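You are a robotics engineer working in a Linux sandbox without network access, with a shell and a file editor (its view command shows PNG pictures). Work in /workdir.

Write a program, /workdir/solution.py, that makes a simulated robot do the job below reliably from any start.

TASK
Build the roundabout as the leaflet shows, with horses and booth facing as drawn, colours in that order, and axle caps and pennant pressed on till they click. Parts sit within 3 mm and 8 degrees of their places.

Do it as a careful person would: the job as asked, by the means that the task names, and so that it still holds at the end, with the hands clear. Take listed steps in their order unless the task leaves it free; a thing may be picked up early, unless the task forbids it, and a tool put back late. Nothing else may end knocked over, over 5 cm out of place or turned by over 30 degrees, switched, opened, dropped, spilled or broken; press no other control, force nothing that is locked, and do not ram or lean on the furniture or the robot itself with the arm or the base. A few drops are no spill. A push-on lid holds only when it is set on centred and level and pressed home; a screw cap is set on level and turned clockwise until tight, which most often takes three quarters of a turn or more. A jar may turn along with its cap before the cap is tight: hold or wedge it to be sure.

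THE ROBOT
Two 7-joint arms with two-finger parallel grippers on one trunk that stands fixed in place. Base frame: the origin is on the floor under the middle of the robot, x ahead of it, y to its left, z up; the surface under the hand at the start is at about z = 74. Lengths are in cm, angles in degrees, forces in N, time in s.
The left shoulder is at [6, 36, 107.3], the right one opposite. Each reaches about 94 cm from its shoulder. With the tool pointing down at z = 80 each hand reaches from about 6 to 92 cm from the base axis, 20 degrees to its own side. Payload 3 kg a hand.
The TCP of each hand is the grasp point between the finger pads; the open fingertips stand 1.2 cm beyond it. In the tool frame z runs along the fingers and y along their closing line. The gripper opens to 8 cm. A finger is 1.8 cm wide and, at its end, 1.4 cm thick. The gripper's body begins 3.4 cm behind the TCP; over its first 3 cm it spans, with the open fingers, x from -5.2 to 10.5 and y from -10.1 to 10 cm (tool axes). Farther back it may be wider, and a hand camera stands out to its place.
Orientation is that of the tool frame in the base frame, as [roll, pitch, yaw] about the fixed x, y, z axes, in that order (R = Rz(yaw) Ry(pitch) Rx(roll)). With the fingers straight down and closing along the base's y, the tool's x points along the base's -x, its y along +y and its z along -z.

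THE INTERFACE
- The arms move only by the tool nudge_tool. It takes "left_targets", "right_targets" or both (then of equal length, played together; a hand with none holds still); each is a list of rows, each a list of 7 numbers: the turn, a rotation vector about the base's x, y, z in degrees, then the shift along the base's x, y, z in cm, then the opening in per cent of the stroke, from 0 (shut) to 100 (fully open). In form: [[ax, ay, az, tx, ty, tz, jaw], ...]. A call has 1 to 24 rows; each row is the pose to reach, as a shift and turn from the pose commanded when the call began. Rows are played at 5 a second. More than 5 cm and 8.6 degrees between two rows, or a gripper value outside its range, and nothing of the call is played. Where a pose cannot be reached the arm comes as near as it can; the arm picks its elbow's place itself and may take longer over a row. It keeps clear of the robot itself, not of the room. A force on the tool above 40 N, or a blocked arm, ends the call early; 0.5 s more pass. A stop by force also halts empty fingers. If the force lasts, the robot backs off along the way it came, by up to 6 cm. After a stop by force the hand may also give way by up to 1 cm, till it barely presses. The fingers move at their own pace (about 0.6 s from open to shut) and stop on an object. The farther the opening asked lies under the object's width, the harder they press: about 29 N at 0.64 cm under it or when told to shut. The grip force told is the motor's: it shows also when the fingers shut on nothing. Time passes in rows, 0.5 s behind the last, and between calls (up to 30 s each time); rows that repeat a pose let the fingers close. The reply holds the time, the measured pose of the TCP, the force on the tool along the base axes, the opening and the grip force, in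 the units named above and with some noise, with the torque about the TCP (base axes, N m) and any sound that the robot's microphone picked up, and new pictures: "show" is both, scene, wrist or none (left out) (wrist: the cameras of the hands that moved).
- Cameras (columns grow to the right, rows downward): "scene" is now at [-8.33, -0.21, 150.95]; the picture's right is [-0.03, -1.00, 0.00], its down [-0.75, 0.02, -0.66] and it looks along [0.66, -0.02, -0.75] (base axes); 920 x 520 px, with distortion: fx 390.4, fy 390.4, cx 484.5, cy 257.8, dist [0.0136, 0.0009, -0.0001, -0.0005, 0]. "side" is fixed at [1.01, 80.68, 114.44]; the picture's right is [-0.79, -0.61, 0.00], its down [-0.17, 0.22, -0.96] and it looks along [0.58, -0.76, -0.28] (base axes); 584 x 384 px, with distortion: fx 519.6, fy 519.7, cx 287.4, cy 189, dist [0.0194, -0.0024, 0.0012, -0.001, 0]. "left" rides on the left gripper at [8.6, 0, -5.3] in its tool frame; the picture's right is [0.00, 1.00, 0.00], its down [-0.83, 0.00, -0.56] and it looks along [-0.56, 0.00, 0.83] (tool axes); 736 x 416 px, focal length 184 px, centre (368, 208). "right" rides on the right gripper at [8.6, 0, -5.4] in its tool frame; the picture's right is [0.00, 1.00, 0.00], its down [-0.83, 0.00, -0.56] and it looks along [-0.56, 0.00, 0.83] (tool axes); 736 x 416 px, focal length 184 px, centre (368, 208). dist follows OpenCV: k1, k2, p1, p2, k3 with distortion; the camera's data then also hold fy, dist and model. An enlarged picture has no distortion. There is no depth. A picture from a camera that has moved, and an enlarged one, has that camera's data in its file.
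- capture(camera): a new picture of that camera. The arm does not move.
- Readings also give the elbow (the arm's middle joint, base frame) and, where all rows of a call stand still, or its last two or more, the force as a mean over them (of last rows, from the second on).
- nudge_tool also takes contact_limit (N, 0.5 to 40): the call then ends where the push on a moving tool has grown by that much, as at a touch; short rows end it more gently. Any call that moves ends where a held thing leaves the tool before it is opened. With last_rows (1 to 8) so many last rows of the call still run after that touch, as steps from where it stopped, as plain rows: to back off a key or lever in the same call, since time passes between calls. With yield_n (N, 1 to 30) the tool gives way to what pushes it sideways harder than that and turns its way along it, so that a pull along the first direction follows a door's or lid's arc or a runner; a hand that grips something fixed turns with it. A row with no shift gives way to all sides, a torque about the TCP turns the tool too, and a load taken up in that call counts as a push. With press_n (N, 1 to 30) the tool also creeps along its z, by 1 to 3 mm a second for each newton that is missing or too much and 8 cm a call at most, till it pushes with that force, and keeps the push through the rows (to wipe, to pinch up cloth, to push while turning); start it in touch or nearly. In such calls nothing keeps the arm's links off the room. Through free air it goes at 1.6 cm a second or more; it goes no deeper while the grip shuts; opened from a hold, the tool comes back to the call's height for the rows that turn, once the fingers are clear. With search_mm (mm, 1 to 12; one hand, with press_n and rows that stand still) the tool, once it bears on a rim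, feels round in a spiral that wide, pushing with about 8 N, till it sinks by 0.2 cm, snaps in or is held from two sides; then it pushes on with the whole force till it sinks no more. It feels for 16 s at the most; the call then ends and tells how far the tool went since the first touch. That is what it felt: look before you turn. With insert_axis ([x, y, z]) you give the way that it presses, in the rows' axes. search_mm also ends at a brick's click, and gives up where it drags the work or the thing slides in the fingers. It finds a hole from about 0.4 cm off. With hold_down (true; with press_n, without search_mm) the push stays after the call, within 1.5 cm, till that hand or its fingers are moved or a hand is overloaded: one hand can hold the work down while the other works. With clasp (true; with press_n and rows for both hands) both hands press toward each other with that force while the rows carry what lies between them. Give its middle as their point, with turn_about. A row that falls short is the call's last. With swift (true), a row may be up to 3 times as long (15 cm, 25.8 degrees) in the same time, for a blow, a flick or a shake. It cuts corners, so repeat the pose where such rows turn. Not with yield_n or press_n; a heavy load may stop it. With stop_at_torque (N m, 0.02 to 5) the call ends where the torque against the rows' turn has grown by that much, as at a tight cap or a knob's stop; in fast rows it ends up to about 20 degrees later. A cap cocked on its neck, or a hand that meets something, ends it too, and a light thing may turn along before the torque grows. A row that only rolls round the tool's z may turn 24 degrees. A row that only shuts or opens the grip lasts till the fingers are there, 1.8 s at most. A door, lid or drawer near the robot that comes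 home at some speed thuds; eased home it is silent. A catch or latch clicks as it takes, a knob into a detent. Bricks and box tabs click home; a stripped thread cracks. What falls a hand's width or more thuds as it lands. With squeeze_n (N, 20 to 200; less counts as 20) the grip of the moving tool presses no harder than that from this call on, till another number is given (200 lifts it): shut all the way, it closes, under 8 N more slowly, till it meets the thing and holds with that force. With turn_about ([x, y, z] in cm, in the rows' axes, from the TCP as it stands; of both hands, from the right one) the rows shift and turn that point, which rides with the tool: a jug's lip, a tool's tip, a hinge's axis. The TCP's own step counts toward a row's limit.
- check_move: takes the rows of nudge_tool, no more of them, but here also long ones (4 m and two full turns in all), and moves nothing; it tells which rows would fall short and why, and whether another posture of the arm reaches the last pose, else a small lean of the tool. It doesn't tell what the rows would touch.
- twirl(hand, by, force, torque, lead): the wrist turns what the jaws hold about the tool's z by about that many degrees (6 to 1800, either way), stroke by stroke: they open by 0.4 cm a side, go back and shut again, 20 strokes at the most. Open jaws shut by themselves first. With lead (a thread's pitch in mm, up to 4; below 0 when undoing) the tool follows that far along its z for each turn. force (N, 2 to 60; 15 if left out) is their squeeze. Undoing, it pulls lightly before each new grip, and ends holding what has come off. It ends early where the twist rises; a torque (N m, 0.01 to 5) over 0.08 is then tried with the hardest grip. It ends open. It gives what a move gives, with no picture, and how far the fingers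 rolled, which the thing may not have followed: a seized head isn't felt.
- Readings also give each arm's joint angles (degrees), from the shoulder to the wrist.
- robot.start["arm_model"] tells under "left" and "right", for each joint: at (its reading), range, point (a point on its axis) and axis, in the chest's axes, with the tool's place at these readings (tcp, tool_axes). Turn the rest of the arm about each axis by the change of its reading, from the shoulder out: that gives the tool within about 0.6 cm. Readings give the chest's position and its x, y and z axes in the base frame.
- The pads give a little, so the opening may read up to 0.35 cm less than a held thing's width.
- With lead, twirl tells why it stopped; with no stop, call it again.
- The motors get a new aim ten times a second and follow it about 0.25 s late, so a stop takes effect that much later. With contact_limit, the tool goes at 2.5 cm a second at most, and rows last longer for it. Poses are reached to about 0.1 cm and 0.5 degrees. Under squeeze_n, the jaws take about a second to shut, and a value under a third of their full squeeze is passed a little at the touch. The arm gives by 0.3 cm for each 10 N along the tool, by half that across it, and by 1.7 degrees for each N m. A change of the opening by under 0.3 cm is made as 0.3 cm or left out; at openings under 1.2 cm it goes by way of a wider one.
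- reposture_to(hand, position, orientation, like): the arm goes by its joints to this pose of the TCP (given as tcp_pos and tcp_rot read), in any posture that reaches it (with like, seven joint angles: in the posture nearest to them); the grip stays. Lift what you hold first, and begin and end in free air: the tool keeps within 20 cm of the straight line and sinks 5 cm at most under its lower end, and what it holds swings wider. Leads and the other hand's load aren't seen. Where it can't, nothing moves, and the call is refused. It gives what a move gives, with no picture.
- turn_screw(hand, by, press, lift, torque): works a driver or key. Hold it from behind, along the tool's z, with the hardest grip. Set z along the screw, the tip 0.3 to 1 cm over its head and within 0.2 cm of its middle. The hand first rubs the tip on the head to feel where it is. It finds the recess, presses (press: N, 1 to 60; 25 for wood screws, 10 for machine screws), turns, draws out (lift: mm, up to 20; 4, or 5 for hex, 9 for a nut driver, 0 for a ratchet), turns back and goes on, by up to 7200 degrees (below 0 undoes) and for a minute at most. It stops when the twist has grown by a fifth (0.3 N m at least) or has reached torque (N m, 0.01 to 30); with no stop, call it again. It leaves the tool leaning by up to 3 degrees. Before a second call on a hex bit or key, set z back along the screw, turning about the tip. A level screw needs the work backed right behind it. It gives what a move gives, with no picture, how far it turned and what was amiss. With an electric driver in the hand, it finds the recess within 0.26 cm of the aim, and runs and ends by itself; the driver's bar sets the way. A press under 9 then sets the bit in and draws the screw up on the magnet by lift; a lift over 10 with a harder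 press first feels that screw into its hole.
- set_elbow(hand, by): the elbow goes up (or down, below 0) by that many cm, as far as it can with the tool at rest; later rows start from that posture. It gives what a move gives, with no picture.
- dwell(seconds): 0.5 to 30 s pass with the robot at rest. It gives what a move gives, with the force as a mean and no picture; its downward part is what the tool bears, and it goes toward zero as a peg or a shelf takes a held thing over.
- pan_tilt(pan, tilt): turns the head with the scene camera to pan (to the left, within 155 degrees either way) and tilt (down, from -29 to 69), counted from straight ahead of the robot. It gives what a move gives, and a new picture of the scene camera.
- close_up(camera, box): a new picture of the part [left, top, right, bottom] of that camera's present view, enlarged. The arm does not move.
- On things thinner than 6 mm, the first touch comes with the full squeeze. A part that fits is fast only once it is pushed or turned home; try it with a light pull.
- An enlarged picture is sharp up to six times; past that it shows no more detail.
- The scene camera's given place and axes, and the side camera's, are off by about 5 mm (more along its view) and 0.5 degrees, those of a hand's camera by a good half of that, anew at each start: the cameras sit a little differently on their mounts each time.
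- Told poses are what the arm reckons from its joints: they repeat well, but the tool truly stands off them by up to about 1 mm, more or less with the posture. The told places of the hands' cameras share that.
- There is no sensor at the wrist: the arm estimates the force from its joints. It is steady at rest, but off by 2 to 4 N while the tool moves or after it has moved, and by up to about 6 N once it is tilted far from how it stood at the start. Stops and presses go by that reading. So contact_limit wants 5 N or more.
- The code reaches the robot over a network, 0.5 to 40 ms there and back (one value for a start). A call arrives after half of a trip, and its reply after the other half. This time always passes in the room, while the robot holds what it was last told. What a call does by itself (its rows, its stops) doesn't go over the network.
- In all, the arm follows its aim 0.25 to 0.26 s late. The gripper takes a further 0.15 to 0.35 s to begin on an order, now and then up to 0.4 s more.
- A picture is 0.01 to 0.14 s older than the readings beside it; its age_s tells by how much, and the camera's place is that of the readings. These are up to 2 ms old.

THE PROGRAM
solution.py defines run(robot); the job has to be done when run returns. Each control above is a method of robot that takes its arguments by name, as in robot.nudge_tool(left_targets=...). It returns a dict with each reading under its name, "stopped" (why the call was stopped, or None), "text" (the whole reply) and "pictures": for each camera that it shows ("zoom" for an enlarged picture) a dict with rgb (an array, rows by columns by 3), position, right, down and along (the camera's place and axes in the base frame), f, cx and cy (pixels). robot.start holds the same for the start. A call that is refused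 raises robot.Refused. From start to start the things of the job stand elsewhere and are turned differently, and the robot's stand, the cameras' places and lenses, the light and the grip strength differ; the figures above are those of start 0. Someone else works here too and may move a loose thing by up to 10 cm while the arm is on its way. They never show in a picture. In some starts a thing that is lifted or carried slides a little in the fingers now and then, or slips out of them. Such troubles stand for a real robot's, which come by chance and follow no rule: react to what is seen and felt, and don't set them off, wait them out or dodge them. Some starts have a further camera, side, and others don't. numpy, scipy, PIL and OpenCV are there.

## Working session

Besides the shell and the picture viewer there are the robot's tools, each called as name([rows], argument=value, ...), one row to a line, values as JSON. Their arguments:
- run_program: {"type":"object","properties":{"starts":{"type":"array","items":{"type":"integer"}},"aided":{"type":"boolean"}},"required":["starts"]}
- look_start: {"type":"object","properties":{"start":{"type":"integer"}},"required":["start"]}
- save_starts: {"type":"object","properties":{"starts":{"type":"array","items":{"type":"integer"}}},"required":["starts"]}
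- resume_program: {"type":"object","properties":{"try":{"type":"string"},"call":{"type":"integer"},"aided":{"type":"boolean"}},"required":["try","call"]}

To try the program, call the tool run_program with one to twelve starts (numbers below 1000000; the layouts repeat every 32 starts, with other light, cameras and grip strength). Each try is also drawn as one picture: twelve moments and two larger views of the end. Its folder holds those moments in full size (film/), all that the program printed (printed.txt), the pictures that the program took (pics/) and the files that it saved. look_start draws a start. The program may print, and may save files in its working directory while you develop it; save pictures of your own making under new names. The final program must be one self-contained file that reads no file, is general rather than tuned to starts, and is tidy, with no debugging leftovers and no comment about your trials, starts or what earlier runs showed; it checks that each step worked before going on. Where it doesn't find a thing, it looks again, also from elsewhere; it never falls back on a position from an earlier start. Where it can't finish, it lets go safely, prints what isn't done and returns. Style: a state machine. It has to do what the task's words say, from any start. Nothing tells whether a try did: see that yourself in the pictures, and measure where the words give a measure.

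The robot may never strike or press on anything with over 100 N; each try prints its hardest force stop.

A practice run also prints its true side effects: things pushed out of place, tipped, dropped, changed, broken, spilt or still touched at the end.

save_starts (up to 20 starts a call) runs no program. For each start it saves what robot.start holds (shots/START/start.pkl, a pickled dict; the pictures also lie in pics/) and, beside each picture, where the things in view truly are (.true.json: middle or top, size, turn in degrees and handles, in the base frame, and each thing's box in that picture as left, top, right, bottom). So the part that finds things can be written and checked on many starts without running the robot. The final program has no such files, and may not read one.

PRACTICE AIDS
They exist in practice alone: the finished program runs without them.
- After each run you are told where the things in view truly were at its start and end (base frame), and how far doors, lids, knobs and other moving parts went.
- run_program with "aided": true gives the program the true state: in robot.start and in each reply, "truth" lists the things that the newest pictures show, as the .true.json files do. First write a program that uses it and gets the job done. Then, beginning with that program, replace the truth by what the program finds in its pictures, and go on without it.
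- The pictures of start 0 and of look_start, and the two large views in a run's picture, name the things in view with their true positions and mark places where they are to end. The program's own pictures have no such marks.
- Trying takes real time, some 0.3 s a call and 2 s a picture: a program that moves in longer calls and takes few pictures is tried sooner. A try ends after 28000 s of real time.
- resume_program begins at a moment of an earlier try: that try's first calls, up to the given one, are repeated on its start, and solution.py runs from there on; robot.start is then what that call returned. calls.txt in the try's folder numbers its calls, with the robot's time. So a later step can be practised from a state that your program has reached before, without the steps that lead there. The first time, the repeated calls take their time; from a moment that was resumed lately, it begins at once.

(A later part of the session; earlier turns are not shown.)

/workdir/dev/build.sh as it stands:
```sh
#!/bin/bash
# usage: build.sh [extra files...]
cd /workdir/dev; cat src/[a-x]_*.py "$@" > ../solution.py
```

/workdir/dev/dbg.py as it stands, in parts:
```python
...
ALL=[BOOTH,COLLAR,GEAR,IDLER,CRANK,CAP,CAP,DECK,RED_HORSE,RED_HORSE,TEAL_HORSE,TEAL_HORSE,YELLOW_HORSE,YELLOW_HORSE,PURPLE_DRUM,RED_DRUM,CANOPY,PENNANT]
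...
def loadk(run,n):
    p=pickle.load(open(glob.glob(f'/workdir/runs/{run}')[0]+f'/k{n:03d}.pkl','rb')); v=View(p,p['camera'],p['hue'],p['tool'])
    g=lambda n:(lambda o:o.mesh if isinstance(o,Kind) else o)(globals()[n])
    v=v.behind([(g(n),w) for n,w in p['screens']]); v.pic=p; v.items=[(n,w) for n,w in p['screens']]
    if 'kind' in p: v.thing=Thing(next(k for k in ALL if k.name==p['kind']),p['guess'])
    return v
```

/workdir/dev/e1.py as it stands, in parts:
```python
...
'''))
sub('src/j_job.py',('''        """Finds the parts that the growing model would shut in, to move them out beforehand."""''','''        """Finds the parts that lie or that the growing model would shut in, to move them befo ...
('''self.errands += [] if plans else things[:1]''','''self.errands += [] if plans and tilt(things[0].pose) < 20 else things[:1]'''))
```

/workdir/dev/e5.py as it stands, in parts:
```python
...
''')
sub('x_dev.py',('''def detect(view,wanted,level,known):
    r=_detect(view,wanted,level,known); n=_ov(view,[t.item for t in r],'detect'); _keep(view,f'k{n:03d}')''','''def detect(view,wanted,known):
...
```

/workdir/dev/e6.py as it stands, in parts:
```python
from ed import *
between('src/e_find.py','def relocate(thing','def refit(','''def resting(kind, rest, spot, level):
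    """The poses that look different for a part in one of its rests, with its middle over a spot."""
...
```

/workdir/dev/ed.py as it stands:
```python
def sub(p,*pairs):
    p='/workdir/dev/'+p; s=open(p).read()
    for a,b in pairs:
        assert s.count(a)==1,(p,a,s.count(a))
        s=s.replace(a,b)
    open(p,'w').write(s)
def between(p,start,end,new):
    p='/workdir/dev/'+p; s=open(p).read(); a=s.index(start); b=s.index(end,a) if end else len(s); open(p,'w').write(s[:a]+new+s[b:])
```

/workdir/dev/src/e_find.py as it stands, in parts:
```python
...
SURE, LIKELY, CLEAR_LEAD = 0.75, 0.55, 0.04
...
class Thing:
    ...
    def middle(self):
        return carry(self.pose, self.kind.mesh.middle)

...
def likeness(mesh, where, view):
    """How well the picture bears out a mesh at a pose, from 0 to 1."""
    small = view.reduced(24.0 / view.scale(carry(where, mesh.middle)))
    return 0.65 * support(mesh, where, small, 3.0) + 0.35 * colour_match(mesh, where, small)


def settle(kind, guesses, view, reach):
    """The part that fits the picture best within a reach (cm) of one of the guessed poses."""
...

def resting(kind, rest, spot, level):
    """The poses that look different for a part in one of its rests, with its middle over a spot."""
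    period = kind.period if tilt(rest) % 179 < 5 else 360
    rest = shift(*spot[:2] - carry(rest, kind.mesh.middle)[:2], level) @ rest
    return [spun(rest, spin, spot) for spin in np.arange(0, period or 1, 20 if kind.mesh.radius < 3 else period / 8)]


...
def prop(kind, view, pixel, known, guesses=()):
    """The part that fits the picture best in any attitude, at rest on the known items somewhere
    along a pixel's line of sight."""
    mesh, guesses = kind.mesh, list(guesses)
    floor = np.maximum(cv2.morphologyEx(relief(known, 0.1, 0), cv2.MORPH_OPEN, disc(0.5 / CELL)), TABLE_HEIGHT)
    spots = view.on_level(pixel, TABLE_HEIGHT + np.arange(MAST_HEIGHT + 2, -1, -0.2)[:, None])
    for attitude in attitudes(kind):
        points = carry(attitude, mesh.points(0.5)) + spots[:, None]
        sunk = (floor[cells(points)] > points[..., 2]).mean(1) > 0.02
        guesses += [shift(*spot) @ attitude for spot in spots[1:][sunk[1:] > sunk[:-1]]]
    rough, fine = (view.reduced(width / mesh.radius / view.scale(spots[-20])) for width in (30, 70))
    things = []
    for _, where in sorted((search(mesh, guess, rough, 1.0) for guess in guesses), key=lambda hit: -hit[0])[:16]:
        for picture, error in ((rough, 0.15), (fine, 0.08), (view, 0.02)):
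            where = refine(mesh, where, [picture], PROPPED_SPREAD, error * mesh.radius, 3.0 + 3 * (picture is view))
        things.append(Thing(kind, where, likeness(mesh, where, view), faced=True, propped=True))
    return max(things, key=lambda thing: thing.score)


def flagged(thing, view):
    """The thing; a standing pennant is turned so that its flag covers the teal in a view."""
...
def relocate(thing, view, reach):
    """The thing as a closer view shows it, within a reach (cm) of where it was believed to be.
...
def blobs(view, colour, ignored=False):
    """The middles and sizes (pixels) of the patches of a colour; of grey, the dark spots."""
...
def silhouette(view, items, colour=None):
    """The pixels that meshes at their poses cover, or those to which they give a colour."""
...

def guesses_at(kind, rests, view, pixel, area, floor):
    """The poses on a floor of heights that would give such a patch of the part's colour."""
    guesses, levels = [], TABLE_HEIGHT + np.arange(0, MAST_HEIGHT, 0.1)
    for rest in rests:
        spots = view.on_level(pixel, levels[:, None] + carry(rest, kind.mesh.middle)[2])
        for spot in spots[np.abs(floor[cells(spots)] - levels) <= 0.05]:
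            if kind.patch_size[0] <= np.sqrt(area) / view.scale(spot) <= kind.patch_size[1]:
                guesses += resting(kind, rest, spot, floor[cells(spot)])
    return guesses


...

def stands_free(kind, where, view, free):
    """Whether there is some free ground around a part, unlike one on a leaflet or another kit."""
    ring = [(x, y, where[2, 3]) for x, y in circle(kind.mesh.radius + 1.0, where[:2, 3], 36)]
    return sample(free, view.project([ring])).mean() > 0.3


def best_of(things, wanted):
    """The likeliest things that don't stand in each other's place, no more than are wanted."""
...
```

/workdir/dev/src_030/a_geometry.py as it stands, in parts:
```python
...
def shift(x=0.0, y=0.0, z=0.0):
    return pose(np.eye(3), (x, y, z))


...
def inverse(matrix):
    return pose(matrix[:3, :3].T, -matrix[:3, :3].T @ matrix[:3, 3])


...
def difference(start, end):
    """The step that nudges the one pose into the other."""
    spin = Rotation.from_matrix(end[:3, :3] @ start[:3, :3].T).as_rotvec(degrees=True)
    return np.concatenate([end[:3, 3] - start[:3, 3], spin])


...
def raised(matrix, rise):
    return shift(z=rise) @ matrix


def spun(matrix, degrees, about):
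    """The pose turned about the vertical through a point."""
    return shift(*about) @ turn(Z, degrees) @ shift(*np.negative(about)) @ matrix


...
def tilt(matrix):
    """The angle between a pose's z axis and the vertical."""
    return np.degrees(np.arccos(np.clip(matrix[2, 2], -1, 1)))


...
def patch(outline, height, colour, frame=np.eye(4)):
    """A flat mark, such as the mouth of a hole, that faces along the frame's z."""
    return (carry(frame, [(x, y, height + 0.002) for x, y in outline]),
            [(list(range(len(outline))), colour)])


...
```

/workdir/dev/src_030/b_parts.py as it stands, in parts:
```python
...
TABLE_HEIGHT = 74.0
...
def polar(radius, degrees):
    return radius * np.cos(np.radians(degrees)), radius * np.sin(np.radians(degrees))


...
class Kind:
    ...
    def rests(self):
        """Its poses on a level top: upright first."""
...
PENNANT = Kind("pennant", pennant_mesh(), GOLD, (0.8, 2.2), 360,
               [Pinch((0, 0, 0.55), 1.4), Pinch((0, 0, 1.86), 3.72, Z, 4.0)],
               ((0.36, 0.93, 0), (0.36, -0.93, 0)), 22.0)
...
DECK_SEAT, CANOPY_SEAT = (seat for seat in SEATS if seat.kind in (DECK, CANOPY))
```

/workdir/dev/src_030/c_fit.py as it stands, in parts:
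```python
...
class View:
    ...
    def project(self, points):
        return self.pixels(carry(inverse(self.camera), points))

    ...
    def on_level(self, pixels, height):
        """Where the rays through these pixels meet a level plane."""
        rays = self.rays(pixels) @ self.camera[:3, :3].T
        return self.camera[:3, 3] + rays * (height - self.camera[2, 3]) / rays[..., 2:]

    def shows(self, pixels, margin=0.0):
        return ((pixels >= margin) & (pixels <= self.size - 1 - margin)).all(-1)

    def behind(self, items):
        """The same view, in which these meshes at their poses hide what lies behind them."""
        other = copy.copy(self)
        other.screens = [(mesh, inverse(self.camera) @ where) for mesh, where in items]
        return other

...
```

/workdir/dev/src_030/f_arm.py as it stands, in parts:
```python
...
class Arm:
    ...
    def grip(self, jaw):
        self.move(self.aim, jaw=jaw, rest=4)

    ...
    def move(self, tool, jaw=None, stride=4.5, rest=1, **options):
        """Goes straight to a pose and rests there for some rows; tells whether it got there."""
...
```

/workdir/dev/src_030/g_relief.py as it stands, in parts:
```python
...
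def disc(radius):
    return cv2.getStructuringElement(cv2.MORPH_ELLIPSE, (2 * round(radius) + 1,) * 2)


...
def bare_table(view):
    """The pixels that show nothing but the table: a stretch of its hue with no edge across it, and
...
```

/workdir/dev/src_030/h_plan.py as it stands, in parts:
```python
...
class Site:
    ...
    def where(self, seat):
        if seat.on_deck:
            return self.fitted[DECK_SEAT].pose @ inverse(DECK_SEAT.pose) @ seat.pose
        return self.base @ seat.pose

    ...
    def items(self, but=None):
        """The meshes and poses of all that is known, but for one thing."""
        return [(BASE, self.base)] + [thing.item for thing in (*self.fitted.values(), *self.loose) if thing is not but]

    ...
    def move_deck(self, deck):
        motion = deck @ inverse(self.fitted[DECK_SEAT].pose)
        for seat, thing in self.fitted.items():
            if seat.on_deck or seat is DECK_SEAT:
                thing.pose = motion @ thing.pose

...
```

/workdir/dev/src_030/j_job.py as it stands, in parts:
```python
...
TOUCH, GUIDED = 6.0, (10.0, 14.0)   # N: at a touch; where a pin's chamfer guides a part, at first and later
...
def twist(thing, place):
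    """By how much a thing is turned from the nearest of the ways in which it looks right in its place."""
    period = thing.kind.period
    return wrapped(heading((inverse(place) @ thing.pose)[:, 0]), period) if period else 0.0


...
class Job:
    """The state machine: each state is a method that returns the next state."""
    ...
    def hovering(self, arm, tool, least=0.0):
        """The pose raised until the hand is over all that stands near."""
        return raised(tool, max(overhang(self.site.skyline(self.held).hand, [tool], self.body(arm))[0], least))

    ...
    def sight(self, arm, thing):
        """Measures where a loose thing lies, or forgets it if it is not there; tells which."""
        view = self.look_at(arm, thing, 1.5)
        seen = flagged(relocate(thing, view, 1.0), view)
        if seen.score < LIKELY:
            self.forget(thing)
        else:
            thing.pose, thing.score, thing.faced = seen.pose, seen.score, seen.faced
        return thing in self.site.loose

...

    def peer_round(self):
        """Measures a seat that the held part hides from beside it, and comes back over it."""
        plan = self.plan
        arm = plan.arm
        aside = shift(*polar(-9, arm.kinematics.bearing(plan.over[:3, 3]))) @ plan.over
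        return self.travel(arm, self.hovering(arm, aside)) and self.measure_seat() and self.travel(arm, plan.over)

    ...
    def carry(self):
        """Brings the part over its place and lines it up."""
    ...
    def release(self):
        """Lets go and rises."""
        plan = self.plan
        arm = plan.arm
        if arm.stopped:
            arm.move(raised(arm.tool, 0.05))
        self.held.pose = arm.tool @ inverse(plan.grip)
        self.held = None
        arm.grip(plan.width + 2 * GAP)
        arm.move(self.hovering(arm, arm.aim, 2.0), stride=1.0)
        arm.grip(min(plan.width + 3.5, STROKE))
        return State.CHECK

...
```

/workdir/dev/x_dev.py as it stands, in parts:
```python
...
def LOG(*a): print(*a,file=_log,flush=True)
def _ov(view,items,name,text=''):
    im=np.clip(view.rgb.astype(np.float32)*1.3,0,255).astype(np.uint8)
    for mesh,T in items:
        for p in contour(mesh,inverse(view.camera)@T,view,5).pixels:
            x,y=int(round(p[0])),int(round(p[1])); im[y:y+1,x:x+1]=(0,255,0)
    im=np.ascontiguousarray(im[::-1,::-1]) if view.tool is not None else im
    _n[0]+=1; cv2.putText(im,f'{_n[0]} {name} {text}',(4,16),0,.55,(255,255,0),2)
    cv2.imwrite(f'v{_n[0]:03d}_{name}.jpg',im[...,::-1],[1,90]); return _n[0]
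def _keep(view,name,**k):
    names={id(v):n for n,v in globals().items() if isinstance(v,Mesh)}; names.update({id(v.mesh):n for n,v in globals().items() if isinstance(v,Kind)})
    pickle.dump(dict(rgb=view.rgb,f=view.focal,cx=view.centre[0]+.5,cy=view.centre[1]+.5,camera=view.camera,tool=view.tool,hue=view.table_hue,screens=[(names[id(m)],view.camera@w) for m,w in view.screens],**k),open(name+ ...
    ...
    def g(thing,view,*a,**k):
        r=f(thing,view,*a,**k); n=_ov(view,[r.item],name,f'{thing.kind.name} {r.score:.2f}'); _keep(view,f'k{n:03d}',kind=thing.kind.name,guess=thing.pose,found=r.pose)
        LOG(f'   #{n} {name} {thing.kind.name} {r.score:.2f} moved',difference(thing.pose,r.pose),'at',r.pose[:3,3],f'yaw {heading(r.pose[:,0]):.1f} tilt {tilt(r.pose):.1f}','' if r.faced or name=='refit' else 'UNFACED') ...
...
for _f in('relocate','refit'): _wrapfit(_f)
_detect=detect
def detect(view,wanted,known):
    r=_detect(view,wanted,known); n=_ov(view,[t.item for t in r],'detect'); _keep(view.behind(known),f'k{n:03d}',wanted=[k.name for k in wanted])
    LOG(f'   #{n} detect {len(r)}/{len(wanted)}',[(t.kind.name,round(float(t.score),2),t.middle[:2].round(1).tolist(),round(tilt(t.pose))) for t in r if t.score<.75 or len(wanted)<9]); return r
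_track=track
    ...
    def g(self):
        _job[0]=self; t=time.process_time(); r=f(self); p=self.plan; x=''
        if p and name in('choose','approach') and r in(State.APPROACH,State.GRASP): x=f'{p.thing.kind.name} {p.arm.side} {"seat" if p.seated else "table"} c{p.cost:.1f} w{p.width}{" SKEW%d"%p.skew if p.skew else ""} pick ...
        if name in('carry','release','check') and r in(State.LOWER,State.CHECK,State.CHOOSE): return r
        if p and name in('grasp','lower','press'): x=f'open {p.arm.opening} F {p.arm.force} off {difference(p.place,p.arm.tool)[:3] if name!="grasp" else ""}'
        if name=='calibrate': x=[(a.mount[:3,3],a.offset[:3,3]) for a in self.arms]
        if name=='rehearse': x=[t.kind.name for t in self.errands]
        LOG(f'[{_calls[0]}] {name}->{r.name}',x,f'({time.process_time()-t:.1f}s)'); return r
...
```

```bash
cd /workdir/dev && python - <<'E'
from ed import *
sub('src/e_find.py',
('''        things.append(Thing(kind, where, likeness(mesh, where, view), faced=True, propped=True))''',
 '''        things.append(Thing(kind, where, likeness(mesh, where, view) - 2 * CLEAR_LEAD, faced=True, propped=True))'''),
('''    along a pixel's line of sight."""''','''    along a pixel's line of sight. Such a fit is easier to find, so it scores a little less."""'''),
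('''def resting(kind, rest, spot, level):
    """The poses that look different for a part in one of its rests, with its middle over a spot."""''',
'''def resting(kind, rest, spot, level=TABLE_HEIGHT):
    """The poses that look different for a part in one of its rests, with its middle over a spot."""'''))
between('src/e_find.py','def guesses_at(','def stands_free(','''def guesses_at(kind, rests, view, pixel, area):
    """The poses on the table that would give such a patch of the part's colour."""
    spots = [view.on_level(pixel, TABLE_HEIGHT + carry(rest, kind.mesh.middle)[2]) for rest in rests]
    return [guess for rest, spot in zip(rests, spots) for guess in resting(kind, rest, spot)
            if kind.patch_size[0] <= np.sqrt(area) / view.scale(spot) <= kind.patch_size[1]]


def detect(view, wanted, known):
    """The parts of the wanted kinds (a list, with repeats) that a view shows besides the known items.

    The patches of each colour are tried, where many parts are wanted at first only for standing
    ones. What is left of them is tried again, and last for parts that the known items prop up."""
    tried, done, few = [], set(), len(wanted) < 5
    covered = silhouette(view, known)
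    free = cv2.erode(np.uint8(bare_table(view)), disc(1)) | covered
    for lying in (few, few, True):
        sure, doubtful = certainties(tried, wanted)
        taken = cv2.dilate(covered | silhouette(view, [thing.item for thing in sure]), disc(1))
        for kind in doubtful:
            for pixel, area in blobs(view, kind.colour, taken):
                guesses = guesses_at(kind, kind.rests if lying or kind is PENNANT else kind.rests[:1], view, pixel, area)
                trial = (kind, len(guesses), *pixel)
                if guesses and trial not in done and stands_free(kind, guesses[0], view, free):
                    done.add(trial)
                    thing = settle(kind, guesses, view, 0.7 + 0.25 * kind.mesh.radius)
                    tried += [thing] * bool(view.shows(view.project(carry(thing.pose, kind.mesh.vertices))).all())
    for kind in certainties(tried, wanted)[1] if few else ():
        tried += [prop(kind, view.behind(known), pixel, known) for pixel in odd_patches(kind, view, known)[:3]]
    return best_of(tried, wanted)


def certainties(things, wanted):
    """The things that are surely what they seem, and the wanted kinds that they leave open."""
    sure = [thing for thing in best_of(things, wanted) if thing.score > SURE]
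    return sure, list(collections.Counter(wanted) - collections.Counter(thing.kind for thing in sure))


def odd_patches(kind, view, known):
    """The middles of the patches of a part's colour on or next to the known items that these
    don't account for, the largest first."""
    gaps = cv2.distanceTransform(1 - silhouette(view, known), cv2.DIST_L2, 3)
    patches = blobs(view, kind.colour, cv2.dilate(silhouette(view, known, kind.colour), disc(2)))
    middles = []
    for pixel, area in sorted(patches, key=lambda patch: -patch[1]):
        scale = view.scale(view.on_level(pixel, TABLE_HEIGHT + 4))
        if (0.7 * kind.patch_size[0] < np.sqrt(area) / scale < 1.2 * kind.patch_size[1]
                and gaps[int(pixel[1]), int(pixel[0])] < kind.mesh.radius * scale):
            middles.append(pixel)
    return middles


''')
sub('src/j_job.py',
('''        seen = flagged(relocate(thing, view, 1.0), view)
''','''        if thing.propped:
            seen = prop(thing.kind, view, view.project(thing.middle), self.site.items(thing), [thing.pose])
        else:
            seen = flagged(relocate(thing, view, 1.0), view)
'''),
('''        self.held.pose = arm.tool @ inverse(plan.grip)
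        self.held = None
''','''        self.held.pose, self.held.propped = arm.tool @ inverse(plan.grip), False
        self.held = None
'''))
sub('x_dev.py',
('''_detect=detect
''','''_prop=prop
def prop(kind,view,pixel,known,guesses=()):
    t=time.process_time(); r=_prop(kind,view,pixel,known,guesses); n=''
    if len(guesses): n=_ov(view,[r.item],'prop',f'{kind.name} {r.score:.2f}'); _keep(view,f'k{n:03d}',kind=kind.name,guess=guesses[0],found=r.pose)
    LOG(f'   #{n} prop {kind.name} {r.score:.2f} middle',r.middle,f'tilt {tilt(r.pose):.0f} ({time.process_time()-t:.0f}s)'); return r
_detect=detect
'''),
("round(tilt(t.pose))) for t in r","round(tilt(t.pose)),*['propped']*t.propped) for t in r"))
E
cat > x_drop.py <<'E'
_rng=[None]; _dropped=set(); _lower=Job.lower
def _droplower(self):
    p=self.plan; arm=p.arm
    if _rng[0] is None: _rng[0]=np.random.default_rng(int(abs(self.robot.start['pictures']['left']['rgb'].astype(int).sum())))
    if p.seated and p.seat not in _dropped:
        _dropped.add(p.seat)
        if _rng[0].random()<DROP_P(p.seat):
            to=self.hovering(arm,shift(*polar(_rng[0].uniform(0.5,7),_rng[0].uniform(0,360)))@arm.aim); to=raised(to,2)
            arm.move(raised(arm.aim,to[2,3]-arm.aim[2,3])); arm.move(to)
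            LOG('   DROP',p.thing.kind.name,(arm.tool@inverse(p.grip))[:3,3]); arm.grip(p.width+1.5); arm.move(arm.aim,rest=4)
            raise Slipped
    return _lower(self)
Job.lower=_droplower
DROP_P=lambda seat:0.3
E
./build.sh x_dev.py; python - <<'E'
from env import *
import time
for run,n in(('030_start31',1),('030_start31',116),('030_start31',119),('030_start31',68)):
    v=loadk(run,n); g=lambda n:(lambda o:o.mesh if isinstance(o,Kind) else o)(globals()[n]); known=[(g(a),b) for a,b in v.items]; v.screens=[]
    w=[next(k for k in ALL if k.name==x) for x in v.pic['wanted']]; t=time.time(); r=detect(v,w,known)
    print(n,f'{time.time()-t:.0f}s',len(r),len(w),[(t.kind.name,round(float(t.score),2),t.middle.round(1).tolist(),t.propped) for t in r[-2:]])
E
```

```text
1 9s 18 18 [('idler gear', 0.77, [72.8, -25.1, 74.6], False), ('pennant', 0.77, [66.5, -23.8, 74.5], False)]
116 6s 1 1 [('canopy', 0.81, [62.5, 15.5, 79.6], True)]
119 6s 1 1 [('canopy', 0.81, [62.5, 15.5, 79.7], True)]
68 2s 1 1 [('red horse', 0.82, [61.9, -14.2, 75.9], False)]
```

run_program(starts=[28,31], aided=true)

```text
start 28: the program ran to its end; ended at 911 s after 620 calls; force stops 0; side effects: none; picture: runs/031_start28/film.png
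truly, at the start (base frame, cm): thrust collar middle [58.3, 21.5, 74.4], turned 128.0 degrees; large gear middle [48.0, 27.3, 75.2], turned 89.0 degrees; idler gear middle [60.2, -15.3, 74.5], turned -54.0 degrees; red crank wheel middle [43.4, 3.3, 75.5], turned 160.0 degrees; pay booth middle [51.2, -16.5, 76.1], turned -176.0 degrees; roundabout deck middle [69.7, 26.7, 75.0], turned 14.0 degrees; red horse middle [79.9, -13.0, 75.9], turned 125.0 degrees; teal horse middle [66.5, -6.6, 75.9], turned -21.0 degrees; yellow horse middle [65.1, -26.8, 75.9], turned -100.0 degrees; red horse middle [78.3, -7.2, 75.9], turned -101.0 degrees; teal horse middle [53.5, 5.3, 75.9], turned -30.0 degrees; yellow horse middle [75.9, 11.9, 75.9], turned -112.0 degrees; purple striped drum middle [74.9, 6.9, 75.1], turned 142.0 degrees; red striped drum middle [73.1, -11.8, 75.1], turned 149.0 degrees; striped canopy middle [87.1, -33.7, 75.3], turned -136.0 degrees; axle cap middle [36.4, -11.7, 74.5], turned 67.0 degrees
truly, at the end (base frame, cm): thrust collar middle [64.7, 8.0, 76.4], turned 38.0 degrees; large gear middle [64.7, 8.0, 78.0], turned 29.0 degrees; idler gear middle [64.7, 2.5, 77.3], turned -90.0 degrees; red crank wheel middle [64.7, -0.6, 78.3], turned -90.0 degrees; pay booth middle [69.1, -0.3, 78.1], turned -90.0 degrees; roundabout deck middle [64.7, 8.0, 80.2], turned 151.0 degrees; red horse middle [60.1, 7.9, 81.3], turned -89.0 degrees; teal horse middle [66.9, 12.0, 81.3], turned 151.0 degrees; yellow horse middle [67.1, 4.0, 81.3], turned 30.0 degrees; red horse middle [69.3, 8.1, 81.3], turned 91.0 degrees; teal horse middle [62.5, 3.9, 81.3], turned -29.0 degrees; yellow horse middle [62.3, 11.9, 81.3], turned -149.0 degrees; purple striped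 drum middle [64.7, 8.0, 82.3], turned 151.0 degrees; red striped drum middle [64.7, 8.0, 84.5], turned 151.0 degrees; striped canopy middle [64.7, 8.0, 86.9], turned -180.0 degrees; axle cap middle [64.7, 2.5, 78.5], turned -52.0 degrees
The deck slipped out of the fingers.
The roundabout is built.

start 31: the program ran to its end; ended at 1018 s after 698 calls; force stops 0; side effects: none; picture: runs/031_start31/film.png
truly, at the start (base frame, cm): thrust collar middle [76.8, 33.0, 74.4], turned -160.0 degrees; large gear middle [40.3, 18.8, 75.2], turned -38.0 degrees; idler gear middle [73.8, -25.4, 74.5], turned -108.0 degrees; red crank wheel middle [50.9, 17.7, 75.5], turned 66.0 degrees; pay booth middle [60.1, -7.9, 76.1], turned -104.0 degrees; roundabout deck middle [66.0, 28.9, 75.0], turned 85.0 degrees; red horse middle [78.2, 19.7, 75.9], turned -132.0 degrees; teal horse middle [71.3, -9.4, 75.9], turned -115.0 degrees; yellow horse middle [81.6, -31.9, 75.9], turned -58.0 degrees; red horse middle [62.1, -14.0, 75.9], turned 38.0 degrees; teal horse middle [42.1, 3.9, 75.9], turned -54.0 degrees; yellow horse middle [55.4, -5.5, 75.9], turned -53.0 degrees; purple striped drum middle [77.2, 6.9, 75.1], turned -157.0 degrees; red striped drum middle [56.7, -13.2, 75.1], turned 82.0 degrees; striped canopy middle [67.2, -38.8, 75.3], turned -133.0 degrees; axle cap middle [49.2, -0.8, 74.5], turned -34.0 degrees
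truly, at the end (base frame, cm): thrust collar middle [64.7, 8.0, 76.4], turned 124.0 degrees; large gear middle [64.7, 8.0, 78.0], turned -30.0 degrees; idler gear middle [64.7, 2.5, 77.3], turned 90.0 degrees; red crank wheel middle [64.7, -0.6, 78.3], turned -90.0 degrees; pay booth middle [69.1, -0.3, 78.1], turned -90.0 degrees; roundabout deck middle [64.7, 8.0, 80.2], turned 147.0 degrees; red horse middle [69.3, 7.9, 81.3], turned 87.0 degrees; teal horse middle [62.2, 4.1, 81.3], turned -31.0 degrees; yellow horse middle [66.8, 4.0, 81.3], turned 27.0 degrees; red horse middle [60.1, 8.2, 81.3], turned -94.0 degrees; teal horse middle [67.1, 11.9, 81.3], turned 148.0 degrees; yellow horse middle [62.5, 12.1, 81.3], turned -153.0 degrees; purple striped drum middle [64.7, 8.0, 82.3], turned 150.0 degrees; red striped drum middle [64.7, 8.0, 84.5], turned 31.0 degrees; striped canopy middle [64.7, 8.0, 86.9], turned 136.0 degrees; axle cap middle [64.7, 2.5, 78.5], turned -138.0 degrees
The red horse slipped out of the fingers.
The red horse slipped out of the fingers.
The teal horse slipped out of the fingers.
The teal horse slipped out of the fingers.
The roundabout is built.
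```

```bash
cd /workdir/runs && for r in 030_start29 031_start31; do echo == $r; grep -n -E "deck|seat \[|lower->|horse 0" $r/log.txt | sed -n '/deck/,$p' | cut -c1-170 | grep -v "refit .* horse" | head -48; done
```

```text
== 030_start29
96:[277] choose->APPROACH deck left seat c0.7 w2.2 pick [56.11 17.97 75.81] y-60 l-46 place [64.7  -1.78 81.  ] y90 l-46 (1.0s)
97:   #50 relocate deck 0.84 moved [ 0.06 -0.09  0.02  0.    0.   -0.04] at [56.05 18.09 74.02] yaw -0.0 tilt 0.0 
98:[284] approach->GRASP deck left seat c0.7 w2.2 pick [56.17 17.88 75.82] y-60 l-46 place [64.7  -1.78 81.  ] y90 l-46 (0.5s)
100:   #51 refit deck 0.75 moved [-0.01  0.    0.02 -0.09  0.15 -0.01] at [55.95 18.18 75.97] yaw -0.1 tilt 0.3 
103:   TRUTH call 291: roundabout deck at [56.1 17.8 75. ] unknown
104:   #52 detect 1/1 [('deck', 0.87, [56.1, 18.0], 0)]
106:[299] choose->APPROACH deck left seat c0.7 w2.2 pick [55.94 17.76 75.81] y-122 l-46 place [64.7  -1.78 81.  ] y90 l-46 (1.0s)
107:   #53 relocate deck 0.79 moved [ 0.08 -0.09  0.02  0.    0.   -0.06] at [56.14 17.87 74.02] yaw -2.4 tilt 0.0 
108:[304] approach->GRASP deck left seat c0.7 w2.2 pick [56.02 17.67 75.83] y-122 l-46 place [64.7  -1.78 81.  ] y90 l-46 (0.4s)
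110:   #54 refit deck 0.75 moved [ 0.01  0.    0.02 -0.14 -0.26  0.03] at [56.1  17.86 76.04] yaw -2.3 tilt 0.2 
111:   #55 refit deck 0.77 moved [-0.   -0.    0.    0.   -0.13  0.03] at [64.7  -2.07 89.5 ] yaw -149.9 tilt 0.2 
112:   #56 seat [ 0.01  0.01  0.   -0.02  0.    0.08] 0.66
113:[321] lower->RELEASE open 2.15 F [-0.2 -0.3  1.8] off [0.05 0.02 0.1 ] (0.0s)
114:   #57 relocate deck 0.86 moved [0.   0.04 0.01 0.   0.   2.94] at [64.77 -1.94 79.22] yaw -146.5 tilt 0.0 
116:   #58 relocate red horse 0.76 moved [-0.07  0.   -0.    0.    0.    1.18] at [ 74.44 -20.25  74.  ] yaw 104.1 tilt 0.0 
121:   #61 seat [ 0.08  0.01  0.01 -0.09 -0.38  0.19] 0.87
123:[346] lower->RELEASE open 0.96 F [1.3 1.7 1.6] off [-0.01  0.02  0.06] (1.5s)
124:   #63 relocate red horse 0.76 moved [ 0.03 -0.01 -0.    0.    0.    0.01] at [69.4  -1.69 79.44] yaw 94.0 tilt 0.0 
126:   #64 relocate red horse 0.79 moved [-0.03  0.1  -0.    0.    0.    1.58] at [ 57.61 -28.23  74.  ] yaw 86.9 tilt 0.0 
131:   #67 seat [-0.04  0.03 -0.04  0.1   0.61  0.11] 0.86
133:[371] lower->RELEASE open 0.96 F [-1.2  1.   2.7] off [ 0.01 -0.01  0.08] (1.4s)
134:   #69 relocate red horse 0.79 moved [ 0.01  0.02 -0.    0.    0.    0.13] at [60.19 -2.27 79.38] yaw -85.8 tilt 0.0 
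136:   #70 relocate yellow horse 0.89 moved [-0.09 -0.05 -0.    0.    0.    7.34] at [ 78.82 -22.46  74.  ] yaw 30.4 tilt 0.0 
141:   #73 seat [-0.04  0.02 -0.03 -0.1  -0.42 -0.  ] 0.89
143:[396] lower->RELEASE open 0.96 F [-0.4  2.4  2. ] off [-0.03 -0.05  0.02] (0.2s)
144:   #75 relocate yellow horse 0.86 moved [ 0.11  0.07 -0.    0.    0.    0.45] at [67.37 -5.76 79.35] yaw 34.2 tilt 0.0 
146:   #76 relocate yellow horse 0.86 moved [-0.02 -0.01 -0.    0.    0.    1.86] at [ 68.13 -17.84  74.  ] yaw -94.4 tilt 0.0 
151:   #79 seat [ 0.01  0.04  0.05 -0.06  0.16 -0.01] 0.83
153:[422] lower->RELEASE open 0.96 F [1.7 1.1 0.5] off [-0.02 -0.02  0.01] (0.2s)
154:   #81 relocate yellow horse 0.83 moved [ 0.06 -0.01 -0.    0.    0.    0.1 ] at [62.23  1.87 79.38] yaw -145.9 tilt 0.0 
156:   #82 relocate teal horse 0.85 moved [-0.05  0.06  0.    0.    0.    0.81] at [ 58.52 -17.12  74.  ] yaw -159.5 tilt 0.0 
161:   #85 seat [ 0.06 -0.06  0.04 -0.08  0.   -0.21] 0.79
163:[449] lower->RELEASE open 0.96 F [ 0.2 -0.4  0.7] off [-0.03 -0.02  0.05] (0.2s)
164:   #87 relocate teal horse 0.79 moved [ 0.03  0.01 -0.    0.    0.   -0.63] at [66.83  2.15 79.41] yaw 153.3 tilt 0.0 
166:   #88 relocate teal horse 0.84 moved [-0.16 -0.01 -0.    0.    0.    0.72] at [ 69.23 -39.99  74.  ] yaw -158.7 tilt 0.0 
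171:   #91 seat [-0.09  0.01 -0.04 -0.03  0.07  0.02] 0.85
173:[475] lower->RELEASE open 0.96 F [-0.4  0.2 -0.1] off [ 0.05 -0.08  0.05] (0.2s)
174:   #93 relocate teal horse 0.85 moved [-0.    0.02 -0.    0.    0.    0.18] at [62.7  -6.15 79.4 ] yaw -26.0 tilt 0.0 
181:   #97 seat [ 0.04 -0.06  0.01  0.02  0.03 -0.16] 0.88
183:   #99 seat [ 0.02 -0.01  0.01  0.02  0.02 -0.02] 0.87
184:[504] lower->RELEASE open 2.29 F [-5.2 -2.3  9.2] off [-0.08  0.03  0.22] (0.0s)
192:   #104 seat [ 0.02  0.07 -0.03  0.06 -0.05 -0.06] 0.95
193:[529] lower->RELEASE open 2.29 F [-2.   0.6  4.5] off [-0.05  0.02  0.04] (0.0s)
204:   #111 seat [-0.04 -0.02 -0.    0.02  0.01  0.04] 0.82
206:   #113 seat [0.03 0.   0.   0.02 0.   0.16] 0.84
207:[559] lower->RELEASE open 1.71 F [0.1 0.2 0.7] off [-0.04  0.05  0.09] (0.0s)
215:[583] lower->RELEASE open 1.33 F [ 2.5 -1.   2.4] off [ 0.02  0.01 -0.04] (0.0s)
223:   #122 seat [-0.02 -0.   -0.04 -0.02 -0.02  0.01] 0.91
== 031_start31
117:[302] choose->APPROACH deck left seat c0.4 w2.2 pick [66.1  28.84 75.83] y-35 l-38 place [64.8   8.16 81.03] y30 l-38 (0.8s)
118:   #61 relocate deck 0.92 moved [ 0.02 -0.01  0.02  0.    0.    0.04] at [65.97 28.93 74.02] yaw 25.0 tilt 0.0 
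119:[309] approach->GRASP deck left seat c0.4 w2.2 pick [66.12 28.83 75.86] y-35 l-38 place [64.8   8.16 81.03] y30 l-38 (0.4s)
121:   #62 refit deck 0.81 moved [-0.    0.    0.02  0.08 -0.08  0.18] at [65.94 28.86 75.97] yaw 25.0 tilt 0.1 
122:   #63 refit deck 0.85 moved [ 0.    0.    0.   -0.    0.01  0.07] at [64.64  8.09 89.48] yaw 90.0 tilt 0.2 
123:   #64 seat [-0.    0.02 -0.    0.   -0.   -0.03] 0.72
124:[324] lower->RELEASE open 2.14 F [ 1.7 -1.1 -1.3] off [ 0.03 -0.04  0.08] (0.0s)
125:   #65 relocate deck 0.89 moved [0.03 0.03 0.01 0.   0.   0.05] at [64.71  8.07 79.21] yaw 90.1 tilt 0.0 
127:   #66 relocate red horse 0.86 moved [0.06 0.01 0.   0.   0.   2.94] at [78.27 19.81 74.  ] yaw -131.9 tilt 0.0 
137:   #69 relocate red horse 0.88 moved [ 0.05 -0.01  0.    0.    0.   -2.72] at [77.06 18.25 74.  ] yaw -129.6 tilt 0.0 
142:   #72 seat [ 0.05 -0.04  0.02  0.1   0.03 -0.08] 0.86
144:[371] lower->RELEASE open 0.97 F [ 0.9 -1.1  1.6] off [ 0.06 -0.    0.08] (0.2s)
145:   #74 relocate red horse 0.78 moved [ 0.01 -0.   -0.    0.    0.   -0.05] at [69.35  8.05 79.42] yaw 89.8 tilt 0.0 
147:   #75 relocate red horse 0.80 moved [ 0.03  0.03 -0.    0.    0.   -0.14] at [ 62.13 -13.98  74.  ] yaw 38.0 tilt 0.0 
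157:   #78 relocate red horse 0.83 moved [ 0.12  0.07 -0.    0.47  0.27  0.53] at [ 64.92 -10.56  74.77] yaw -54.5 tilt 94.0 
162:[416] lower->RELEASE open 3.17 F [-0.6 -1.1  2.2] off [ 0.09  0.03 -0.  ] (0.0s)
163:   #81 relocate red horse 0.79 moved [-0.13 -0.01 -0.   -0.32 -0.03  0.14] at [49.52 15.15 74.8 ] yaw 125.6 tilt 93.9 
165:   #82 relocate red horse 0.89 moved [ 0.05  0.09 -0.   -0.2  -1.   -0.03] at [49.57 15.24 74.8 ] yaw 125.6 tilt 94.6 
170:   #85 seat [ 0.02  0.01  0.03 -0.27  0.39 -0.31] 0.80
172:   #87 seat [ 0.01  0.01  0.   -0.04  0.01 -0.02] 0.81
174:[444] lower->RELEASE open 3.17 F [ 0.7 -0.6  0.9] off [-0.04  0.05  0.08] (0.1s)
175:   #89 relocate red horse 0.79 moved [-0.1  -0.01 -0.    0.    0.   -2.08] at [59.98  8.14 79.48] yaw -92.4 tilt 0.0 
177:   #90 relocate yellow horse 0.90 moved [ 0.03 -0.03 -0.    0.    0.    0.2 ] at [ 81.6  -31.88  74.  ] yaw -58.4 tilt 0.0 
182:   #93 seat [-0.03  0.04 -0.04  0.04 -0.3  -0.25] 0.85
184:[469] lower->RELEASE open 0.94 F [-1.1 -0.6  0.7] off [-0.    0.02  0.06] (0.2s)
185:   #95 relocate yellow horse 0.85 moved [-0.01 -0.04 -0.    0.    0.    0.04] at [66.92  4.07 79.42] yaw 29.6 tilt 0.0 
187:   #96 relocate yellow horse 0.90 moved [-0.01  0.05 -0.    0.    0.    1.2 ] at [55.38 -5.45 74.  ] yaw -52.9 tilt 0.0 
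192:   #99 seat [ 0.02 -0.01 -0.02  0.32  0.05  0.23] 0.87
194:[496] lower->RELEASE open 0.92 F [ 0.4 -0.1  1.6] off [ 0.03 -0.01  0.08] (0.1s)
195:   #101 relocate yellow horse 0.85 moved [-0.04  0.03 -0.    0.    0.    0.3 ] at [62.42 12.09 79.41] yaw -149.8 tilt 0.0 
197:   #102 relocate teal horse 0.90 moved [-0.09  0.05 -0.    0.    0.    0.78] at [41.96  3.95 74.  ] yaw -54.3 tilt 0.0 
205:   #104 relocate teal horse 0.91 moved [-0.09  0.03 -0.    0.    0.   -2.19] at [41.78  3.97 74.  ] yaw -48.3 tilt 0.0 
215:   #107 relocate teal horse 0.89 moved [-0.06 -0.02 -0.    0.    0.   -0.2 ] at [42.93  2.5  74.  ] yaw -47.9 tilt 0.0 
220:   #110 seat [-0.   -0.01  0.01 -0.05 -0.02 -0.53] 0.81
222:[558] lower->RELEASE open 0.97 F [0.2 0.6 1.3] off [ 0.05 -0.    0.1 ] (0.2s)
223:   #112 relocate teal horse 0.83 moved [-0.02 -0.02 -0.    0.    0.   -0.29] at [67.09 12.01 79.4 ] yaw 148.7 tilt 0.0 
225:   #113 relocate teal horse 0.79 moved [-0.07 -0.15  0.    0.    0.    0.54] at [71.28 -9.5  74.  ] yaw -115.6 tilt 0.0 
230:   #116 seat [-0.02 -0.01 -0.05 -0.23 -0.03 -0.25] 0.88
232:[582] lower->RELEASE open 0.94 F [-0.5  0.7  1.1] off [-0.02  0.01  0.  ] (0.2s)
233:   #118 relocate teal horse 0.82 moved [-0.13  0.08 -0.    0.    0.   -0.27] at [62.16  4.22 79.36] yaw -31.2 tilt 0.0 
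240:   #122 seat [ 0.   -0.    0.04 -0.01 -0.02  0.52] 0.86
241:[609] lower->RELEASE open 2.3 F [-1.2  0.1  6.6] off [ 0.05 -0.05  0.2 ] (0.0s)
249:   #127 seat [-0.02  0.01  0.01  0.01 -0.01  0.17] 0.87
250:[635] lower->RELEASE open 2.3 F [-1.2  1.4  1.6] off [-0.02 -0.01  0.03] (0.0s)
261:   #134 seat [-0.02 -0.04 -0.   -0.    0.01 -0.02] 0.89
263:   #136 seat [-0.01 -0.01  0.   -0.    0.02 -0.02] 0.89
264:[666] lower->RELEASE open 1.66 F [-0.1 -0.7  0.1] off [0.08 0.02 0.01] (0.0s)
272:   #141 seat [ 0.07  0.02 -0.03  0.03  0.07 -0.09] 0.89
```

```bash
cd /workdir/dev && python - <<'E'
from ed import *
sub('src/j_job.py',
('''    def peer_round(self):''','''    def square_deck(self):
        """Turns the deck, by the horse that is held on its pins, back to where the leaflet has it."""
        plan, deck = self.plan, self.site.fitted[DECK_SEAT]
        arm, before, angle = plan.arm, plan.arm.tool, twist(deck, self.site.where(DECK_SEAT))
        if abs(angle) > 1:
            arm.move(spun(arm.aim, -angle, deck.middle), stride=0.1, rest=2, contact_limit=TOUCH)
            motion = spun(np.eye(4), difference(before, arm.tool)[5], deck.middle)
            plan.frame = motion @ plan.frame
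            self.site.move_deck(motion @ deck.pose)

    def peer_round(self):'''),
('''            arm.move(raised(arm.tool, 0.05))
        self.held.pose''','''            arm.move(raised(arm.tool, 0.05))
        if plan.seated and plan.seat.on_deck and arm.opening > plan.width / 2:
            self.square_deck()
        self.held.pose'''))
E
./build.sh x_dev.py x_drop.py
```

```text
(no output)
```

run_program(starts=[29,2,7,13], aided=true)

```text
start 29: the program ran to its end; ended at 648 s after 363 calls; force stops 0; side effects: none; picture: runs/032_start29/film.png
truly, at the start (base frame, cm): thrust collar middle [79.6, 8.8, 74.4], turned -74.0 degrees; large gear middle [77.7, -4.0, 75.2], turned -22.0 degrees; idler gear middle [46.1, 10.0, 74.5], turned 79.0 degrees; red crank wheel middle [40.0, -33.1, 75.5], turned 136.0 degrees; pay booth middle [49.8, -5.8, 76.1], turned 24.0 degrees; roundabout deck middle [56.0, 18.0, 75.0], turned 0.0 degrees; red horse middle [57.6, -28.2, 75.9], turned 86.0 degrees; teal horse middle [58.5, -17.2, 75.9], turned -160.0 degrees; yellow horse middle [68.1, -17.9, 75.9], turned -95.0 degrees; red horse middle [74.4, -20.2, 75.9], turned 104.0 degrees; teal horse middle [69.2, -39.9, 75.9], turned -159.0 degrees; yellow horse middle [78.9, -22.4, 75.9], turned 30.0 degrees; purple striped drum middle [77.7, -11.9, 75.1], turned 53.0 degrees; red striped drum middle [53.2, -26.0, 75.1], turned 134.0 degrees; striped canopy middle [72.7, -49.4, 75.3], turned -173.0 degrees; axle cap middle [48.8, -16.0, 74.5], turned 94.0 degrees
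truly, at the end (base frame, cm): thrust collar middle [67.5, -1.6, 76.4], turned -83.0 degrees; large gear middle [67.5, -1.6, 78.0], turned -157.0 degrees; idler gear middle [70.3, -5.0, 76.6], turned 26.0 degrees; red crank wheel middle [40.0, -33.1, 75.5], turned 136.0 degrees; pay booth middle [70.6, -10.5, 78.1], turned -98.0 degrees; roundabout deck middle [56.0, 18.0, 75.0], turned 0.0 degrees; red horse middle [57.6, -28.2, 75.9], turned 86.0 degrees; teal horse middle [58.5, -17.2, 75.9], turned -160.0 degrees; yellow horse middle [68.1, -17.9, 75.9], turned -95.0 degrees; red horse middle [74.4, -20.2, 75.9], turned 104.0 degrees; teal horse middle [69.2, -39.9, 75.9], turned -159.0 degrees; yellow horse middle [78.9, -22.4, 75.9], turned 30.0 degrees; purple striped drum middle [77.7, -11.9, 75.1], turned 53.0 degrees; red striped drum middle [53.2, -26.0, 75.1], turned 134.0 degrees; striped canopy middle [72.7, -49.4, 75.3], turned -173.0 degrees; axle cap middle [48.8, -16.0, 74.5], turned 94.0 degrees
The large gear slipped out of the fingers.
The idler gear slipped out of the fingers.
Giving up: the model is not in sight
Not fitted: idler gear, crank wheel, axle cap, axle cap, deck, red horse, red horse, yellow horse, yellow horse, teal horse, teal horse, purple drum, red drum, canopy, pennant

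start 2: the program ran to its end; ended at 1216 s after 629 calls; force stops 0; side effects: none; picture: runs/032_start2/film.png
truly, at the start (base frame, cm): thrust collar middle [82.1, 9.2, 74.4], turned -109.0 degrees; large gear middle [61.9, 26.4, 75.2], turned -40.0 degrees; idler gear middle [48.1, -20.9, 74.5], turned -84.0 degrees; red crank wheel middle [69.1, -20.6, 75.5], turned -23.0 degrees; pay booth middle [76.9, -13.6, 76.1], turned 154.0 degrees; roundabout deck middle [77.3, 19.8, 75.0], turned 69.0 degrees; red horse middle [59.9, -11.0, 75.9], turned 25.0 degrees; teal horse middle [63.5, -26.0, 75.9], turned 175.0 degrees; yellow horse middle [92.8, -29.4, 75.9], turned 70.0 degrees; red horse middle [59.1, -35.6, 75.9], turned 171.0 degrees; teal horse middle [58.8, 7.4, 75.9], turned 107.0 degrees; yellow horse middle [58.1, 0.6, 75.9], turned -102.0 degrees; purple striped drum middle [80.8, -21.4, 75.1], turned 71.0 degrees; red striped drum middle [54.6, -18.5, 75.1], turned 79.0 degrees; striped canopy middle [75.8, -38.1, 75.3], turned -71.0 degrees; axle cap middle [63.7, 14.1, 74.5], turned -35.0 degrees
truly, at the end (base frame, cm): thrust collar middle [69.5, 4.0, 76.4], turned 153.0 degrees; large gear middle [69.5, 4.0, 78.0], turned 52.0 degrees; idler gear middle [71.7, -1.0, 77.3], turned 113.0 degrees; red crank wheel middle [72.9, -3.9, 78.3], turned -67.0 degrees; pay booth middle [76.8, -2.0, 78.1], turned -67.0 degrees; roundabout deck middle [77.3, 19.8, 75.0], turned 69.0 degrees; red horse middle [59.9, -11.0, 75.9], turned 25.0 degrees; teal horse middle [63.5, -26.0, 75.9], turned 175.0 degrees; yellow horse middle [92.8, -29.4, 75.9], turned 70.0 degrees; red horse middle [59.1, -35.6, 75.9], turned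 171.0 degrees; teal horse middle [58.8, 7.4, 75.9], turned 107.0 degrees; yellow horse middle [58.1, 0.6, 75.9], turned -102.0 degrees; purple striped drum middle [80.8, -21.4, 75.1], turned 71.0 degrees; red striped drum middle [54.6, -18.5, 75.1], turned 79.0 degrees; striped canopy middle [75.8, -38.1, 75.3], turned -71.0 degrees; axle cap middle [71.7, -1.1, 78.5], turned -28.0 degrees
The axle cap slipped out of the fingers.
Giving up: the model is not in sight
Not fitted: axle cap, deck, red horse, red horse, yellow horse, yellow horse, teal horse, teal horse, purple drum, red drum, canopy, pennant

start 7: the program ran to its end; ended at 965 s after 511 calls; force stops 0; side effects: none; picture: runs/032_start7/film.png
truly, at the start (base frame, cm): thrust collar middle [79.2, 7.4, 74.4], turned -154.0 degrees; large gear middle [62.0, 33.0, 75.2], turned 84.0 degrees; idler gear middle [73.0, -9.9, 74.5], turned -98.0 degrees; red crank wheel middle [76.8, -16.9, 75.5], turned 86.0 degrees; pay booth middle [82.4, -17.9, 76.1], turned 75.0 degrees; roundabout deck middle [76.6, 25.4, 75.0], turned -36.0 degrees; red horse middle [57.2, 3.4, 75.9], turned -43.0 degrees; teal horse middle [82.6, -2.3, 75.9], turned 102.0 degrees; yellow horse middle [47.8, 1.6, 75.9], turned -146.0 degrees; red horse middle [44.3, -3.8, 75.9], turned 59.0 degrees; teal horse middle [57.4, -17.4, 75.9], turned -23.0 degrees; yellow horse middle [49.5, -12.1, 75.9], turned -170.0 degrees; purple striped drum middle [61.1, 18.7, 75.1], turned -69.0 degrees; red striped drum middle [90.8, -25.9, 75.1], turned 111.0 degrees; striped canopy middle [85.3, -37.5, 75.3], turned 33.0 degrees; axle cap middle [81.3, 12.3, 74.5], turned 153.0 degrees
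truly, at the end (base frame, cm): thrust collar middle [64.8, 12.0, 76.4], turned -168.0 degrees; large gear middle [64.8, 12.0, 78.0], turned 59.0 degrees; idler gear middle [70.0, 9.9, 76.5], turned 30.0 degrees; red crank wheel middle [76.8, -16.9, 75.5], turned 86.0 degrees; pay booth middle [72.8, 7.1, 78.1], turned -60.0 degrees; roundabout deck middle [44.0, 29.0, 75.0], turned -120.0 degrees; red horse middle [41.0, 10.0, 75.9], turned 0.0 degrees; teal horse middle [82.6, -2.3, 75.9], turned 102.0 degrees; yellow horse middle [47.8, 1.6, 75.9], turned -146.0 degrees; red horse middle [44.3, -3.8, 75.9], turned 59.0 degrees; teal horse middle [57.4, -17.4, 75.9], turned -23.0 degrees; yellow horse middle [49.5, -12.1, 75.9], turned -170.0 degrees; purple striped drum middle [50.0, 16.0, 75.1], turned 61.0 degrees; red striped drum middle [90.8, -25.9, 75.1], turned 111.0 degrees; striped canopy middle [85.3, -37.5, 75.3], turned 33.0 degrees; axle cap middle [81.3, 12.3, 74.5], turned 153.0 degrees
The idler gear slipped out of the fingers.
Giving up: the model is not in sight
Not fitted: idler gear, crank wheel, axle cap, axle cap, deck, red horse, red horse, yellow horse, yellow horse, teal horse, teal horse, purple drum, red drum, canopy, pennant

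start 13: the program ran to its end; ended at 1579 s after 827 calls; force stops 0; side effects: none; picture: runs/032_start13/film.png
truly, at the start (base frame, cm): thrust collar middle [49.2, -5.6, 74.4], turned 132.0 degrees; large gear middle [52.9, 21.7, 75.2], turned -96.0 degrees; idler gear middle [53.8, -20.7, 74.5], turned -143.0 degrees; red crank wheel middle [65.5, -15.7, 75.5], turned 135.0 degrees; pay booth middle [74.1, -21.7, 76.1], turned -173.0 degrees; roundabout deck middle [73.6, 28.2, 75.0], turned -86.0 degrees; red horse middle [54.2, 5.0, 75.9], turned -99.0 degrees; teal horse middle [90.0, -29.2, 75.9], turned 37.0 degrees; yellow horse middle [53.4, -14.0, 75.9], turned 43.0 degrees; red horse middle [62.5, 22.6, 75.9], turned 125.0 degrees; teal horse middle [79.8, 3.5, 75.9], turned -103.0 degrees; yellow horse middle [44.4, 9.3, 75.9], turned 92.0 degrees; purple striped drum middle [68.5, -7.1, 75.1], turned -157.0 degrees; red striped drum middle [74.8, 16.8, 75.1], turned 48.0 degrees; striped canopy middle [69.3, -38.0, 75.3], turned -150.0 degrees; axle cap middle [57.7, -13.8, 74.5], turned 74.0 degrees
truly, at the end (base frame, cm): thrust collar middle [60.5, 8.5, 76.4], turned -6.0 degrees; large gear middle [60.5, 8.5, 78.0], turned -3.0 degrees; idler gear middle [63.1, 3.7, 77.4], turned -152.0 degrees; red crank wheel middle [64.8, 6.1, 77.6], turned -44.0 degrees; pay booth middle [68.3, 3.3, 78.1], turned -62.0 degrees; roundabout deck middle [73.6, 28.2, 75.0], turned -86.0 degrees; red horse middle [49.0, 23.0, 75.9], turned -120.0 degrees; teal horse middle [41.9, -14.0, 75.9], turned -150.0 degrees; yellow horse middle [53.4, -14.0, 75.9], turned 43.0 degrees; red horse middle [62.5, 22.6, 75.9], turned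 125.0 degrees; teal horse middle [79.8, 3.5, 75.9], turned -103.0 degrees; yellow horse middle [44.4, 9.3, 75.9], turned 92.0 degrees; purple striped drum middle [48.0, -5.0, 75.1], turned 90.0 degrees; red striped drum middle [74.8, 16.8, 75.1], turned 48.0 degrees; striped canopy middle [69.3, -38.0, 75.3], turned -150.0 degrees; axle cap middle [57.7, -13.8, 74.5], turned 74.0 degrees
The large gear slipped out of the fingers.
The crank wheel slipped out of the fingers.
Giving up: the model is not in sight
Not fitted: crank wheel, axle cap, axle cap, deck, red horse, red horse, yellow horse, yellow horse, teal horse, teal horse, purple drum, red drum, canopy, pennant
```

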